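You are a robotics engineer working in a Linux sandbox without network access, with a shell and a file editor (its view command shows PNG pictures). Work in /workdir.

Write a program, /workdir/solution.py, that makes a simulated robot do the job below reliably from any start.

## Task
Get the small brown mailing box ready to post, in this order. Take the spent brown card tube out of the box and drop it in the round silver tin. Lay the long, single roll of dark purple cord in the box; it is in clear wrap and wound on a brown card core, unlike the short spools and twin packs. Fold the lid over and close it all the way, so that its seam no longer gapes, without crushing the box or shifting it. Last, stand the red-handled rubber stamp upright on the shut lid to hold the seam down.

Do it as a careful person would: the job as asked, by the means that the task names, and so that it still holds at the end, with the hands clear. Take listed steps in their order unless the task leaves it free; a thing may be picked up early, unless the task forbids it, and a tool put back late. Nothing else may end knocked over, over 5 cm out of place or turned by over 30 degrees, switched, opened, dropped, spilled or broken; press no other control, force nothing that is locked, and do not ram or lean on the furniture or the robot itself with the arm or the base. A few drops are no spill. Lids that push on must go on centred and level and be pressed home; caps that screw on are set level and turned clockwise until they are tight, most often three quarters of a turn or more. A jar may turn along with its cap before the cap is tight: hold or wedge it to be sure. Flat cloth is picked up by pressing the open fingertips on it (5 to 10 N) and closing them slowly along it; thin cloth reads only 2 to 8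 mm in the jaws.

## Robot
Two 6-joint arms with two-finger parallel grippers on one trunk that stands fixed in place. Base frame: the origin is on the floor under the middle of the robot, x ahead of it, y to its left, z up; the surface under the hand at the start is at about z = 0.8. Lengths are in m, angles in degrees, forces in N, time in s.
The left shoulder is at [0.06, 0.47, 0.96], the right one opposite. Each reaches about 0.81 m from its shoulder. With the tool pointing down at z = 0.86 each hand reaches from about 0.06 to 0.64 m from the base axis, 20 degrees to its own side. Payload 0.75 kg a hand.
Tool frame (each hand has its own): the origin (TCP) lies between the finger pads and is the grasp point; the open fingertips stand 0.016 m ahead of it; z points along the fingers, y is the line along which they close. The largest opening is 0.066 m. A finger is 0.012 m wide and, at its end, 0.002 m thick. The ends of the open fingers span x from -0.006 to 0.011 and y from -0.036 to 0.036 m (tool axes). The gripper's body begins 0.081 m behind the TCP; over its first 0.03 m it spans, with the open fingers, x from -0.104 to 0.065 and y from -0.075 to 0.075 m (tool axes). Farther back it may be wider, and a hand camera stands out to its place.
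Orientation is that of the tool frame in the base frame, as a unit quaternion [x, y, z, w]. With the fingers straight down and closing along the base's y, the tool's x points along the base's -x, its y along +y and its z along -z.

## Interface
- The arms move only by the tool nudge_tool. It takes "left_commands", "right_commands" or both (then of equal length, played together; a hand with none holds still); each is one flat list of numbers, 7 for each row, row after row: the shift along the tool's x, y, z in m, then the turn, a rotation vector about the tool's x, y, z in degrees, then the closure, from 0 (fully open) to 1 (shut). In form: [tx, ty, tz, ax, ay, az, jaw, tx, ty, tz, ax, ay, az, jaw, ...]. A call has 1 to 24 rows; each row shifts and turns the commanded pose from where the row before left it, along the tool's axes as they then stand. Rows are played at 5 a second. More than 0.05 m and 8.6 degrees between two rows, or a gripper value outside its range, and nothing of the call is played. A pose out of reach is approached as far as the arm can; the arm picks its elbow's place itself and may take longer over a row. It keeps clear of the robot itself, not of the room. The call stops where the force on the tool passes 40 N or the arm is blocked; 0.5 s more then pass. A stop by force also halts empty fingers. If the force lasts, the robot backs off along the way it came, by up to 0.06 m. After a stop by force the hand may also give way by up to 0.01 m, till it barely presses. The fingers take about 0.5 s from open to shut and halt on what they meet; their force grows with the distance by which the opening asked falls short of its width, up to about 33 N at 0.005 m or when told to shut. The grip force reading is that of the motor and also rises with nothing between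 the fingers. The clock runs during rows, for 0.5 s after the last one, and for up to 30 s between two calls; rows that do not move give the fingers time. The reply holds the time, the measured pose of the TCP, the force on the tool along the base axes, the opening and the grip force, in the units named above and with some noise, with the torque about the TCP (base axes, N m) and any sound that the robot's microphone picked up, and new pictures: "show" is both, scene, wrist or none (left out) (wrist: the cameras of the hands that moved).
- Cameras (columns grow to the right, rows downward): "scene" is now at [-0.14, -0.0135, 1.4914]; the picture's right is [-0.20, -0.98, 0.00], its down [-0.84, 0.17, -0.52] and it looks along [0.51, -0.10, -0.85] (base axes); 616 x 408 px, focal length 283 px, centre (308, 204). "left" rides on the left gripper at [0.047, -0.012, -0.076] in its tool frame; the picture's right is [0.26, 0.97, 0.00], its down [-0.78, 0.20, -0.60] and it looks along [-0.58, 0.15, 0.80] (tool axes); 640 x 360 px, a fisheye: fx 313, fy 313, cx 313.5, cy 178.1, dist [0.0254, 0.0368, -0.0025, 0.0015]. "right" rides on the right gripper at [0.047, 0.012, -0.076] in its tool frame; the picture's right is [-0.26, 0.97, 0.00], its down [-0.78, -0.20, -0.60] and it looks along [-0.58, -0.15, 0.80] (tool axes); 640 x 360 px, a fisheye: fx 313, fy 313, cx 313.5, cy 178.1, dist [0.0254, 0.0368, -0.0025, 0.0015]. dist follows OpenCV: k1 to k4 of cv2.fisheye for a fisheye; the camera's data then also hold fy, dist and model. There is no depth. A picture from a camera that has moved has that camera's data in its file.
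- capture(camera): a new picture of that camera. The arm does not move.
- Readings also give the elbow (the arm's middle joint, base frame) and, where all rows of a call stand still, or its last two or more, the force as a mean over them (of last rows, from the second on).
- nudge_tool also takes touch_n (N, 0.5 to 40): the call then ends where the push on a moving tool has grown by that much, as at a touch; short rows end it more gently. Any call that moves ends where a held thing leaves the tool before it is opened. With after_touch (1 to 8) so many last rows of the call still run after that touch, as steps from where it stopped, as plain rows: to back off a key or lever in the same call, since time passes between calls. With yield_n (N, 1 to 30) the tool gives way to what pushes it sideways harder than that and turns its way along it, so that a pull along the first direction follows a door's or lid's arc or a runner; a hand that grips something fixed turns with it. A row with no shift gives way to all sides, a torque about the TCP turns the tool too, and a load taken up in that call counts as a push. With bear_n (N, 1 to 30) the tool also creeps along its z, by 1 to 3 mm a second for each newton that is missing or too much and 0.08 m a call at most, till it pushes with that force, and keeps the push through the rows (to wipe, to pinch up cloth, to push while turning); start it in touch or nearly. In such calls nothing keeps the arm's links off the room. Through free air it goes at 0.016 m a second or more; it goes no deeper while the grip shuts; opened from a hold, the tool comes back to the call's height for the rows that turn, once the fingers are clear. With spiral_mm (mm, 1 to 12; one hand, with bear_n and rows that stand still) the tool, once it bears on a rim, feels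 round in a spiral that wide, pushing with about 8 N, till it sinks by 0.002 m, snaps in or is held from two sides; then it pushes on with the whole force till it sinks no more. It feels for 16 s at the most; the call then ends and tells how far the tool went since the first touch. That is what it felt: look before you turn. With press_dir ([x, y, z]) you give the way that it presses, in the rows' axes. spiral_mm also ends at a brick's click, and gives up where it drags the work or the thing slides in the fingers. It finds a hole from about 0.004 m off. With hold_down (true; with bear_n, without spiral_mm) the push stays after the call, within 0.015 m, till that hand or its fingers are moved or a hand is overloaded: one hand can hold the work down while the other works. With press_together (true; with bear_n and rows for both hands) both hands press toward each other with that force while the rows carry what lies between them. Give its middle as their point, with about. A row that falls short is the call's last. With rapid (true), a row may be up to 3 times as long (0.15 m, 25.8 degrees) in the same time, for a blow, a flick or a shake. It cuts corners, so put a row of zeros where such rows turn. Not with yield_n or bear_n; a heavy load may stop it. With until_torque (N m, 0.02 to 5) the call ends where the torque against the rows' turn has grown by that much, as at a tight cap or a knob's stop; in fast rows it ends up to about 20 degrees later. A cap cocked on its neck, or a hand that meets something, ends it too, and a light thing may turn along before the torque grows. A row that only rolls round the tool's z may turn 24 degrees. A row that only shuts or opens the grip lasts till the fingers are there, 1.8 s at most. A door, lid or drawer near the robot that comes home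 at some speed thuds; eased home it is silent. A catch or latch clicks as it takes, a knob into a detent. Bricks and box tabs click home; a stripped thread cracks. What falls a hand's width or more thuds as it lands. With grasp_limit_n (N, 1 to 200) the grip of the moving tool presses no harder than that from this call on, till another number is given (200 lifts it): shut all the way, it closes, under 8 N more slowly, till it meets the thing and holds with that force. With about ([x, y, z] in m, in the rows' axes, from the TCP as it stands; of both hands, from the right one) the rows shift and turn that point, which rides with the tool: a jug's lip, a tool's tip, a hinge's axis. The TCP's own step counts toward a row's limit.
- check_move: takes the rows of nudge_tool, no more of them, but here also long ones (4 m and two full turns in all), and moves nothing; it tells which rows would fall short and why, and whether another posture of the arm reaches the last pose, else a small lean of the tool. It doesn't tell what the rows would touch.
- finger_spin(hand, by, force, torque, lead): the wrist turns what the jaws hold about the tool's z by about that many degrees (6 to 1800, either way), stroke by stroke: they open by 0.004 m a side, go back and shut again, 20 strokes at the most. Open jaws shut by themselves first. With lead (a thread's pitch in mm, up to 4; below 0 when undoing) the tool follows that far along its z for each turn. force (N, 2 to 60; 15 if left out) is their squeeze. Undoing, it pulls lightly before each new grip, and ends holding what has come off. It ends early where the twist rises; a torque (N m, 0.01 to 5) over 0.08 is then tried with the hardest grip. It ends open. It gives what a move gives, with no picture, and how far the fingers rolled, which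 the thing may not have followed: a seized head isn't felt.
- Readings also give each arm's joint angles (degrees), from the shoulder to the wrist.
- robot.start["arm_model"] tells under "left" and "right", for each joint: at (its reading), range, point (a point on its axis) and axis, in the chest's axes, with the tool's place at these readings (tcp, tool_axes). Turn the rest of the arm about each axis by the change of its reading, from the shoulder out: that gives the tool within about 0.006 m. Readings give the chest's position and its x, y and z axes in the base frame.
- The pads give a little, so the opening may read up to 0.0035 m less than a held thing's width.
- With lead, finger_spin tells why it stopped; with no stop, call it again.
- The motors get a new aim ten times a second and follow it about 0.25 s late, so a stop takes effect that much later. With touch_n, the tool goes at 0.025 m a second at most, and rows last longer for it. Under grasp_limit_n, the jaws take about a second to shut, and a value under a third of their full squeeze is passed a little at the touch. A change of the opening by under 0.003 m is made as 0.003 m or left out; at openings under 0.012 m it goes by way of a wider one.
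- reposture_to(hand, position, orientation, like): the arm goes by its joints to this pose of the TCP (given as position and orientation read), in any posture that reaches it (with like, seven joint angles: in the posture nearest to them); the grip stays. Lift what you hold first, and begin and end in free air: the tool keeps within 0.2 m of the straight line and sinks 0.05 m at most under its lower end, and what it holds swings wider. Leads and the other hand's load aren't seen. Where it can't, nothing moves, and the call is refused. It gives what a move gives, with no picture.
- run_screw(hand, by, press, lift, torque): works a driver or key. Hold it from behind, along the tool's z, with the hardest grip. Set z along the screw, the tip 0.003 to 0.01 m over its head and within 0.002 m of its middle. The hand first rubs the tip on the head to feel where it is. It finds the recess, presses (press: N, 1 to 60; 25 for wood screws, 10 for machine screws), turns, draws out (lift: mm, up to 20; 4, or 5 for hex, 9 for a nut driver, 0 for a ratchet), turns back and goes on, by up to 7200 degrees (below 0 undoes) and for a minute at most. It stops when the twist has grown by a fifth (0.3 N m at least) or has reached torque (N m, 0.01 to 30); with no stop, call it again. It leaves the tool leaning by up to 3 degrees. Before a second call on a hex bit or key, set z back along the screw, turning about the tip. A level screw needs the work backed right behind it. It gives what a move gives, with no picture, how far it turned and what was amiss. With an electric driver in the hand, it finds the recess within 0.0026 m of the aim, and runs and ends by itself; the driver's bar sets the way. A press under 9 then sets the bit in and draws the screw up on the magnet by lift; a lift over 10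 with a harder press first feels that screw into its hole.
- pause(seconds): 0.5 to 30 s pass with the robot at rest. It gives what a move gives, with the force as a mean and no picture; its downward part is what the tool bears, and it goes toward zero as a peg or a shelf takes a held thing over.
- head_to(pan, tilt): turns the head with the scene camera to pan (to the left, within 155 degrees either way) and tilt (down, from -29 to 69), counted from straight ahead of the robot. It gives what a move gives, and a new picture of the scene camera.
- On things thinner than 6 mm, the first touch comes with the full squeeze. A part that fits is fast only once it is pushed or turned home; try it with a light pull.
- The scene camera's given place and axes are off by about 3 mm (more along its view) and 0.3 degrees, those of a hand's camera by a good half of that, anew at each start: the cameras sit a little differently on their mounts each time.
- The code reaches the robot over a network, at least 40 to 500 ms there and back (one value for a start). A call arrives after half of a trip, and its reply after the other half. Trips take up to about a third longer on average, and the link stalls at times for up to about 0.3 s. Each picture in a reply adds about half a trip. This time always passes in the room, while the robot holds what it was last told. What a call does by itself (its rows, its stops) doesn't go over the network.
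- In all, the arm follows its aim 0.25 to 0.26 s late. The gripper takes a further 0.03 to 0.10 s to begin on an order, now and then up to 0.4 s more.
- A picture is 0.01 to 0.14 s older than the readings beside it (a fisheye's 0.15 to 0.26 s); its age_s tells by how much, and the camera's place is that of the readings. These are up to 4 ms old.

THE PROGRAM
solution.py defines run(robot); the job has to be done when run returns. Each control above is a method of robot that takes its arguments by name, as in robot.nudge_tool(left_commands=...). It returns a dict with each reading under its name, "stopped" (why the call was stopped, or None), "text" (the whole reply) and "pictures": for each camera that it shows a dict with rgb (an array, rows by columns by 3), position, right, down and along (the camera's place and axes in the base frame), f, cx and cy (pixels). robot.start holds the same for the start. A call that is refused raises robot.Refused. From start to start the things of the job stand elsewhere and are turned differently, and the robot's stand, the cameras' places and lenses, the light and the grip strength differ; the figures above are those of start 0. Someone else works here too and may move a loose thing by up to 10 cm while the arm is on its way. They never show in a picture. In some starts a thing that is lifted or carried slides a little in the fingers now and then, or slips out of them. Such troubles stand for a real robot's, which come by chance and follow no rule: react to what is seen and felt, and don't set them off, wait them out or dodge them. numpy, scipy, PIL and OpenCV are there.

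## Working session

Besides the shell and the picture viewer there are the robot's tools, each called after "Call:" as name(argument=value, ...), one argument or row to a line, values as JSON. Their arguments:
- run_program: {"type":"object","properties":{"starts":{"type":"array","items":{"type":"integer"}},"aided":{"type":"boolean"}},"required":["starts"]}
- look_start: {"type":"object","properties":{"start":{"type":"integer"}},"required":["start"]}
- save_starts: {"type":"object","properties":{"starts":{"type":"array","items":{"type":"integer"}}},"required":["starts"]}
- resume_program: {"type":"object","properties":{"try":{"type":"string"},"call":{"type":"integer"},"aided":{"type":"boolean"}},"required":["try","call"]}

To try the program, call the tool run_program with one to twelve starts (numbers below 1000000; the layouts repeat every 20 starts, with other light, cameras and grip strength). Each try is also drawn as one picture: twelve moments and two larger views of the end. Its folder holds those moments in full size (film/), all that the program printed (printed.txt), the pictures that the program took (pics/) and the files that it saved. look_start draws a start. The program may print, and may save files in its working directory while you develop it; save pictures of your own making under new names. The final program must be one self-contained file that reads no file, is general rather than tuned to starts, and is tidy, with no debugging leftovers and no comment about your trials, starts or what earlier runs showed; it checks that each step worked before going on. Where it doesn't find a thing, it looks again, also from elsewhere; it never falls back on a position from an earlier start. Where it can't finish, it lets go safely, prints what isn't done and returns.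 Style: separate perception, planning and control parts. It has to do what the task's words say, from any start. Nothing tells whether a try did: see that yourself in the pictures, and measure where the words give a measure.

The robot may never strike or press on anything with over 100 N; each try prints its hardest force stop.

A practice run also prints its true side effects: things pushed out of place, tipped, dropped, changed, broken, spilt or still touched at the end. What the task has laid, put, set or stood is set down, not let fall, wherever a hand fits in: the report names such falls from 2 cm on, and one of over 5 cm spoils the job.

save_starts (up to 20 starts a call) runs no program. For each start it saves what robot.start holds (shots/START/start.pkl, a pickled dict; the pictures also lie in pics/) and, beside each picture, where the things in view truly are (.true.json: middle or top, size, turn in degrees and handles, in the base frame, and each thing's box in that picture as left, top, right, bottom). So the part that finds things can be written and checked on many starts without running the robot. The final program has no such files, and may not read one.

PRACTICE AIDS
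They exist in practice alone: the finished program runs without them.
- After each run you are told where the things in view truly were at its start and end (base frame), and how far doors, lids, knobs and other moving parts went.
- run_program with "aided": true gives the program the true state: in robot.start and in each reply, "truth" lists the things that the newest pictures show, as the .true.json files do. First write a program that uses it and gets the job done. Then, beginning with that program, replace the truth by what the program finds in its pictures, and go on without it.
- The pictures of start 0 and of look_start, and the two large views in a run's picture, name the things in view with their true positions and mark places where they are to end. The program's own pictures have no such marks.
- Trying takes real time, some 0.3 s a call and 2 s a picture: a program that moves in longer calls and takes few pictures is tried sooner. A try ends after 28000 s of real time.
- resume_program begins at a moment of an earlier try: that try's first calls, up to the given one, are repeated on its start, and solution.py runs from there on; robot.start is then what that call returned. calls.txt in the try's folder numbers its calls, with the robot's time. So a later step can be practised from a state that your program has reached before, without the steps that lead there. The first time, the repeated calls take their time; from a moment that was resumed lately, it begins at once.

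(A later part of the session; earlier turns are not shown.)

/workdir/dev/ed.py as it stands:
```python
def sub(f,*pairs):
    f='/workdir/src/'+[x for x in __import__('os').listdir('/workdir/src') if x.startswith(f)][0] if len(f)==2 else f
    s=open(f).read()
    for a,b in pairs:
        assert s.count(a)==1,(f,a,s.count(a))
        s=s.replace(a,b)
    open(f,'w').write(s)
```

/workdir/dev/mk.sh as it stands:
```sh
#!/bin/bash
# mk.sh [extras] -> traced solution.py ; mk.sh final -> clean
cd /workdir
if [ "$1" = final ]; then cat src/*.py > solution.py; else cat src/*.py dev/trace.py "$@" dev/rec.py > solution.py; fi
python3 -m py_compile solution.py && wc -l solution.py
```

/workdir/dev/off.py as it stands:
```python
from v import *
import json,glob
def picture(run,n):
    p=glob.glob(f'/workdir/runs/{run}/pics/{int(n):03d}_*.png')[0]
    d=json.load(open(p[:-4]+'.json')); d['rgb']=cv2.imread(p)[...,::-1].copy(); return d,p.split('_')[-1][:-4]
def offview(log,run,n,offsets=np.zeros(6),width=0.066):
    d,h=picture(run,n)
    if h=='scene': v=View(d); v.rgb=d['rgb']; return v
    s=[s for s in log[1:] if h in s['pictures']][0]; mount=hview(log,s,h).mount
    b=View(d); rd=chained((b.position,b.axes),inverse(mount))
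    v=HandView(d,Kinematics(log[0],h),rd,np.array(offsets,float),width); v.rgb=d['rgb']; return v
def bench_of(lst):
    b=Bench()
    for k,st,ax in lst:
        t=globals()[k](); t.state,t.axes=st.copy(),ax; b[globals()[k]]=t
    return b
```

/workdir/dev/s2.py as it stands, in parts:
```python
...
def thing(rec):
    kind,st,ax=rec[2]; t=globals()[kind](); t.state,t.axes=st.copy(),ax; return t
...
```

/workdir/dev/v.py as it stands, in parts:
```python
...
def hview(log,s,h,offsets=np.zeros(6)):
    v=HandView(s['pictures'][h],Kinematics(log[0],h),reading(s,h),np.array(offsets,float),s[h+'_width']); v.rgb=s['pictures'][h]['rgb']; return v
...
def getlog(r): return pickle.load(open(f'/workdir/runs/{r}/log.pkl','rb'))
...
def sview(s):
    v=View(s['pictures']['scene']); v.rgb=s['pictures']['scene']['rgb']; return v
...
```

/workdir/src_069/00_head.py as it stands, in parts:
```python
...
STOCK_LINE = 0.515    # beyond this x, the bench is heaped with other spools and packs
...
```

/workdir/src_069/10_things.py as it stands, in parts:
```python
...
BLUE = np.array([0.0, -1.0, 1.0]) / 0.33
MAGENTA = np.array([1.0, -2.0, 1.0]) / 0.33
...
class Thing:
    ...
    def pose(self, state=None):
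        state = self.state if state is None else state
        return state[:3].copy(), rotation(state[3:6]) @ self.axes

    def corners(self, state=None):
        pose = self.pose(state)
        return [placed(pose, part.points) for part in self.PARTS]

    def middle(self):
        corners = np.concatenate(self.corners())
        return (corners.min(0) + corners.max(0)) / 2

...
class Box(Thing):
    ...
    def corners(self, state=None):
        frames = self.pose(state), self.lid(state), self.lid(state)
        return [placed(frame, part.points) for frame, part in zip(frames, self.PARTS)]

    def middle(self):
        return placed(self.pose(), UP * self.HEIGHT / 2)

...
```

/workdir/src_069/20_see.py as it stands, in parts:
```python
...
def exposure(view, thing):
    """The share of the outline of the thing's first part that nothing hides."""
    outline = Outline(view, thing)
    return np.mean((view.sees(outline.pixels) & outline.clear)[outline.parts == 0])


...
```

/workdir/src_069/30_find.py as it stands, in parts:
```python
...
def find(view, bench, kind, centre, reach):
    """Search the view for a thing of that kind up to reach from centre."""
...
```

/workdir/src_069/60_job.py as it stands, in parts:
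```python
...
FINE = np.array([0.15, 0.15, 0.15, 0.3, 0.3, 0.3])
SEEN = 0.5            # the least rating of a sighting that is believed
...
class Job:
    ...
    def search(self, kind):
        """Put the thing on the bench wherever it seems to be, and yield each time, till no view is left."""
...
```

View /workdir/dev/m.png

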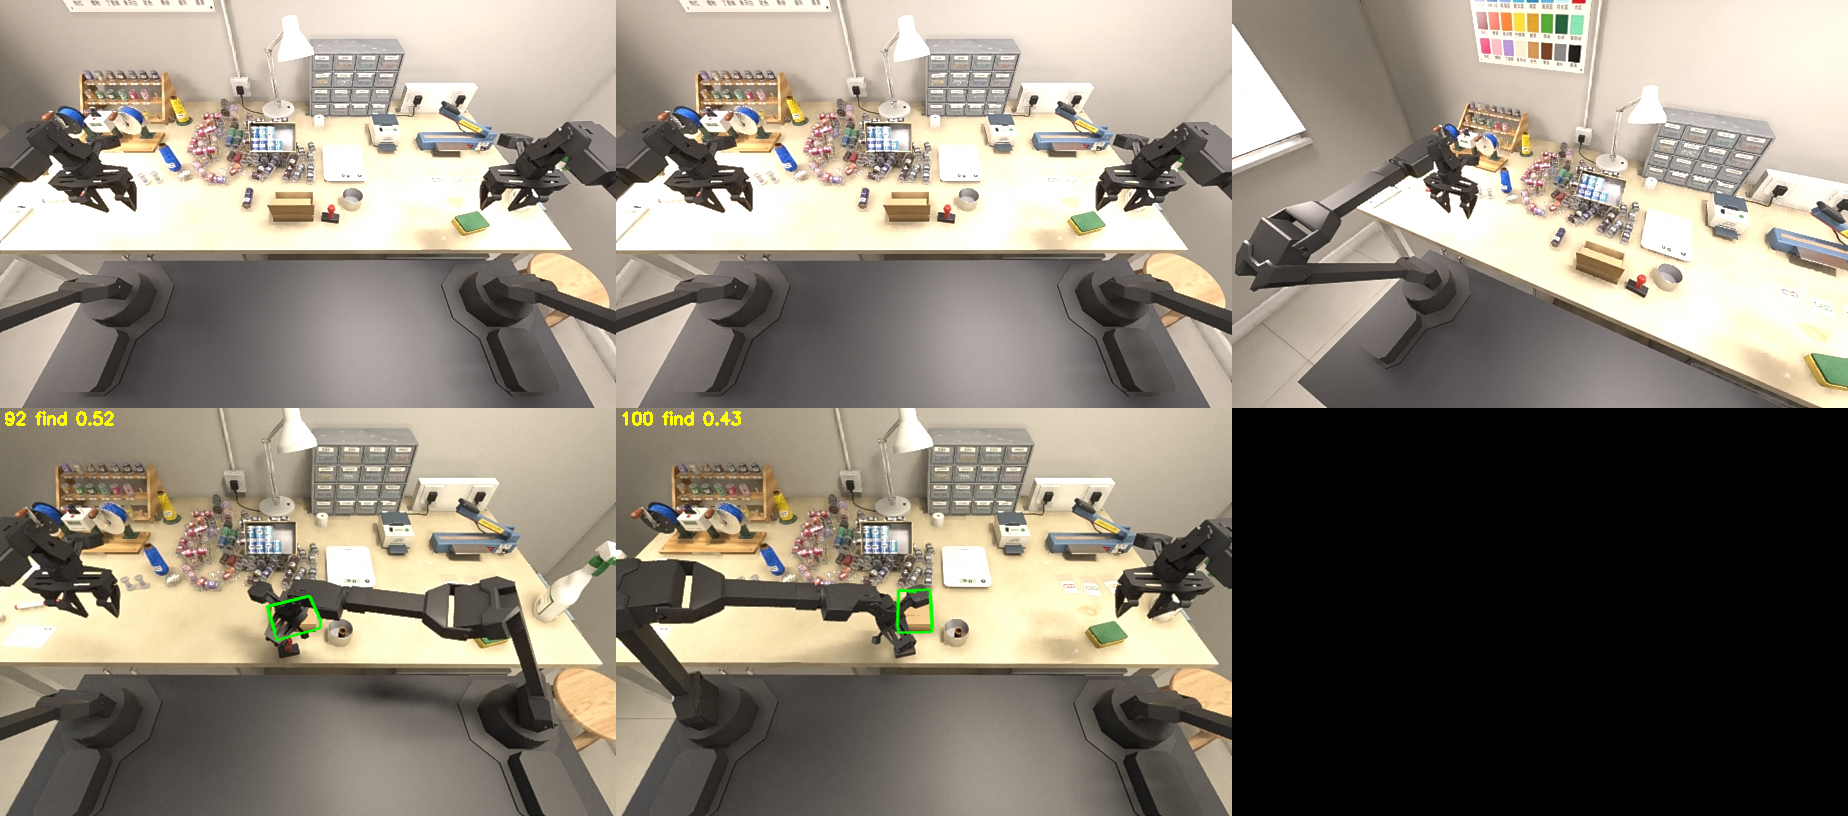

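```bash
cd /workdir/dev; python3 - <<'EOF'
from ed import sub
sub('10',
("""    DARKNESS = -np.inf    # and how much darker than the bench it must be there, as a logarithm
""",""),
("HUES, DARKNESS = (BLUE, MAGENTA), 0.75","HUES = (BLUE, MAGENTA)"))
sub('30',
("""    palest = np.percentile(view.logs[..., 0], 90) - thing.DARKNESS
    inner, outer = (((logs - around) @ np.transpose(thing.HUES)).min(1).clip(0, 1) * (logs[:, 0] < palest)
                    for logs in (inner, outer))
""","""    inner, outer = (((logs - around) @ np.transpose(thing.HUES)).min(1).clip(0, 1) for logs in (inner, outer))
"""),
("""        rating *= min(1, 0.2 + 1.3 * exposure(view, trial))
        x, y, z = trial.middle()
""","""        (x, y, z), shown = trial.middle(), exposure(view, trial)
        rating *= min(1, 0.2 + 1.3 * shown)
        if x > STOCK_LINE - 0.015:      # only its whole outline tells a thing from the spools there
            rating *= shown ** 2
"""))
EOF
cat > t12.py <<'EOF'
from off import *
import os
log=getlog('067_start311'); lst,kind,c,reach,err,spread=log[37]['finds'][0]; b=bench_of(lst)
for n in (117,118,119,124,126,134,136,143,146,160,166,168,170,173,175,177,180,182):
    v=offview(log,'066_start311',n,err); v.spread=FINE if n>119 else v.spread
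    if n<120: v.error=np.zeros(6)
    s=find(v,b,Roll,np.array([.527,.29,.815]) if n>143 else np.array([.39,0,.82]),1.0)
    print(n,round(s.rating,2),s.thing and s.thing.pose()[0].round(3),end='; ')
print()
runs=[r for r in sorted(os.listdir('/workdir/runs')) if os.path.exists(f'/workdir/runs/{r}/log.pkl') and int(r[:3])>=30]
for r in runs:
    log=getlog(r)
    for i,s in enumerate(log):
        F=[x for x in s.get('seen',[]) if x[0]=='find']
        for f,x in zip(s.get('finds',[]),F):
            if f[1] in ('Box','Tin') and f[3]==.03 and x[2]:
                old=bench_of(f[0])[globals()[f[1]]]; t=globals()[f[1]](); t.state,t.axes=x[2][1],x[2][2]
                d=np.linalg.norm(t.corners()[0]-old.corners()[0],axis=1).max()
                if d>.006 or x[1]<.5: print(r[:3]+r[9:],i,f[1],'%.2f'%x[1],round(d*1e3),end=' | ')
EOF
time python3 t12.py
```

```text
117 0.07 [0.573 0.126 0.815]; 118 0.14 [0.578 0.125 0.815]; 119 0.32 [0.563 0.113 0.815]; 124 0.93 [0.393 0.012 0.819]; 126 0.13 [ 0.562 -0.058  0.815]; 134 0.8 [0.403 0.003 0.819]; 136 0.91 [0.393 0.012 0.819]; 143 0.35 [0.534 0.278 0.815]; 146 0.29 [0.531 0.31  0.815]; 160 -0.1 [0.574 0.118 0.815]; 166 0.43 [0.511 0.314 0.815]; 168 0.32 [0.506 0.262 0.815]; 170 -0.1 [0.411 0.089 0.821]; 173 0.04 [ 0.564 -0.08   0.815]; 175 0.72 [0.407 0.008 0.824]; 177 0.8 [0.393 0.012 0.819]; 180 0.46 [0.54  0.284 0.815]; 182 0.0 [0.352 0.038 0.858]; 
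030165 74 Box 0.91 7 | 030170 45 Tin 0.40 2 | 030170 117 Box 0.90 9 | 030175 44 Box 0.86 7 | 030177 75 Box 0.89 10 | 031163 38 Box 0.85 11 | 031163 62 Box 0.90 10 | 031163 119 Box 0.86 9 | 031164 84 Box 0.76 16 | 031167 109 Box 0.69 10 | 031167 131 Box 0.78 11 | 031167 132 Tin 0.44 25 | 031167 149 Box 0.38 1 | 031167 158 Box 0.24 3 | 031167 167 Box 0.25 2 | 031167 176 Box 0.32 2 | 031167 185 Box 0.28 2 | 031168 121 Tin 0.41 1 | 031168 134 Box 0.23 4 | 031169 139 Box 0.92 12 | 034194 70 Box 0.86 7 | 039133 62 Box 0.88 7 | 039167 72 Box 0.68 12 | 039169 63 Box 0.87 7 | 040133 63 Box 0.89 6 | 040167 66 Box 0.67 13 | 040189 32 Tin 0.72 13 | 040189 69 Box 0.90 12 | 040198 43 Box 0.20 33 | 040198 52 Box 0.71 9 | 040198 55 Box 0.75 10 | 040198 58 Box 0.80 8 | 040198 61 Box 0.76 10 | 040198 99 Box 0.35 69 | 041198 130 Box 0.77 11 | 042198 63 Box 0.76 10 | 044201 74 Box 0.85 7 | 044204 72 Box 0.87 8 | 044206 82 Box 0.85 7 | 044209 35 Box 0.92 7 | 044209 82 Box 0.95 9 | 044210 82 Box 0.93 8 | 045212 72 Box 0.75 7 | 045216 181 Box 0.69 11 | 045220 89 Box 0.82 6 | 045222 50 Box 0.79 32 | 047222 51 Box 0.84 15 | 047222 93 Box 0.83 10 | 047222 233 Box 0.81 12 | 049222 51 Box 0.84 15 | 049222 51 Box 0.84 15 | 049222 93 Box 0.83 10 | 049222 93 Box 0.83 10 | 050222 78 Box 0.76 8 | 051224 69 Box 0.85 7 | 051225 77 Box 0.85 12 | 051228 71 Box 0.91 9 | 051232 85 Box 0.70 9 | 051233 96 Box 0.81 8 | 051234 70 Box 0.81 8 | 051235 30 Tin 0.79 9 | 053238 81 Box 0.92 6 | 053239 92 Box 0.34 4 | 053242 74 Box 0.72 7 | 053245 69 Box 0.90 6 | 056274 70 Box 0.85 6 | 067311 160 Box 0.77 9 | 069319 71 Box 0.72 7 | 069319 92 Box 0.52 40 | 069319 100 Box 0.43 167 | 
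real	1m19.973s
user	1m18.420s
sys	0m1.348s
```

```bash
cd /workdir/dev; python3 - <<'EOF'
from ed import sub
sub('60',
("""SEEN = 0.5            # the least rating of a sighting that is believed
""","""SEEN = 0.5            # the least rating of a sighting that is believed
SURE = 0.65           # and of one that says that the box or the tin has moved
"""),
("""        if sighting.rating < SEEN:
            next(self.search(kind))
        elif np.linalg.norm(sighting.thing.corners()[0] - before.corners()[0], axis=1).max() > 0.006:
""","""        shifted = np.linalg.norm(sighting.thing.corners()[0] - before.corners()[0], axis=1).max() > 0.006
        if sighting.rating < (SURE if shifted else SEEN):      # an arm may be in the way
            next(self.search(kind))
        elif shifted:
"""))
EOF
cd ..; awk 'length>120' src/*.py; diff -r src_055 src; cd dev; cat > t13.py <<'EOF'
from off import *
import os
# replay recorded finds of things near the stock line, and a sample of the rest
runs=[r for r in sorted(os.listdir('/workdir/runs')) if os.path.exists(f'/workdir/runs/{r}/log.pkl') and int(r[:3])>=30]
n=0
for r in runs:
    log=getlog(r)
    for i,s in enumerate(log):
        F=[x for x in s.get('seen',[]) if x[0]=='find']
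        for f,x in zip(s.get('finds',[]),F):
            if x[2] and x[1]>.5 and x[2][1][0]>.485:
                h=list(s['pictures'])[0]; v=sview(s) if h=='scene' else hview(log,s,h); v.error,v.spread=f[4].copy(),f[5]
                q=find(v,bench_of(f[0]),globals()[f[1]],f[2],f[3]); print(r,i,f[1],x[2][1][:3].round(3),'%.2f -> %.2f'%(x[1],q.rating))
EOF
python3 t13.py | tail -20
```

```text
diff -r src_055/10_things.py src/10_things.py
140a141
>     SOLID = slice(None)   # those of the balls that no wall can be in
159a161,164
>     def insecurity(self, tools):
>         """What it costs that it may turn in fingers that come to it with each of these axes."""
>         return 0.0
> 
203c208
<     SPINE = np.outer(np.linspace(-0.038, 0.038, 17), UP)
---
>     SPINE, SOLID = np.outer(np.linspace(-0.038, 0.038, 17), UP), slice(2, -2)
211c216,217
<     flat = False
---
>     LABEL_RIM = cuboid([0.012], [-0.0094], np.arange(0.014, 0.029, 0.001))     # shows cord if the fin droops
>     flat, drooping = False, False
218a225,228
>     def insecurity(self, tools):
>         """A drooping fin slides off its finger unless the fingers close along its slope."""
>         return self.drooping * 24 * abs(tools[:, :, 2] @ self.pose()[1][:, 1] + np.sin(np.radians(8)))
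> 
269c279
<         return gaps.min() > -0.003 and (reach < 0.003).any() and (reach > -0.003).any()
---
>         return gaps[thing.SOLID].min() > -0.003 and (reach < 0.003).any() and (reach > -0.003).any()
diff -r src_055/30_find.py src/30_find.py
66,67c66,69
<         rating *= min(1, 0.2 + 1.3 * exposure(view, trial))
<         x, y, z = trial.middle()
---
>         (x, y, z), shown = trial.middle(), exposure(view, trial)
>         rating *= min(1, 0.2 + 1.3 * shown)
>         if x > STOCK_LINE - 0.015:      # only its whole outline tells a thing from the spools there
>             rating *= shown ** 2
98,100c100,105
<         pixels = view.project(placed(moved(roll.pose(), shift * end), [Roll.LABEL, Roll.LABEL * [1, 1, -1]]))
<         label, cord = view.sample(view.logs, pixels)[..., 1]
<         roll.flat = bool(view.sees(pixels).mean() > 0.9 and np.percentile(label, 40) - np.median(cord) > 0.43)
---
>         pixels = [view.project(placed(moved(roll.pose(), shift * end), patch))
>                   for patch in (Roll.LABEL, Roll.LABEL_RIM, Roll.LABEL * [1, 1, -1])]
>         label, rim, cord = (view.sample(view.logs, patch)[:, 1] for patch in pixels)
>         label, rim = np.percentile(label, 40) - np.median(cord), np.percentile(rim, 65) - np.median(cord)
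>         roll.flat = bool(view.sees(np.concatenate(pixels)).mean() > 0.9 and label > 0.43)
>         roll.drooping = bool(roll.flat and rim < 0.7 * label)
diff -r src_055/40_plan.py src/40_plan.py
210c210
<     costs = (oddness + (250 * abs(along) + 550 * abs(beside) + 250 * short).ravel()
---
>     costs = (oddness + thing.insecurity(tools) + (250 * abs(along) + 550 * abs(beside) + 250 * short).ravel()
diff -r src_055/50_control.py src/50_control.py
49c49,50
<         return isinstance(self.load, Roll) and self.load.flat and self.width() < self.taken_at - 0.0025
---
>         least = max(self.taken_at - 0.0025, Roll.ON_EDGE)
>         return isinstance(self.load, Roll) and self.load.flat and self.width() < least
diff -r src_055/60_job.py src/60_job.py
7a8
> SURE = 0.65           # and of one that says that the box or the tin has moved
135c136,137
<         if sighting.rating < SEEN:
---
>         shifted = np.linalg.norm(sighting.thing.corners()[0] - before.corners()[0], axis=1).max() > 0.006
>         if sighting.rating < (SURE if shifted else SEEN):      # an arm may be in the way
137c139
<         elif np.linalg.norm(sighting.thing.corners()[0] - before.corners()[0], axis=1).max() > 0.006:
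---
>         elif shifted:
```

```bash
cd /workdir; mkdir -p src_070; cp src/*.py src_070/; bash dev/mk.sh
```

```text
1856 solution.py
```

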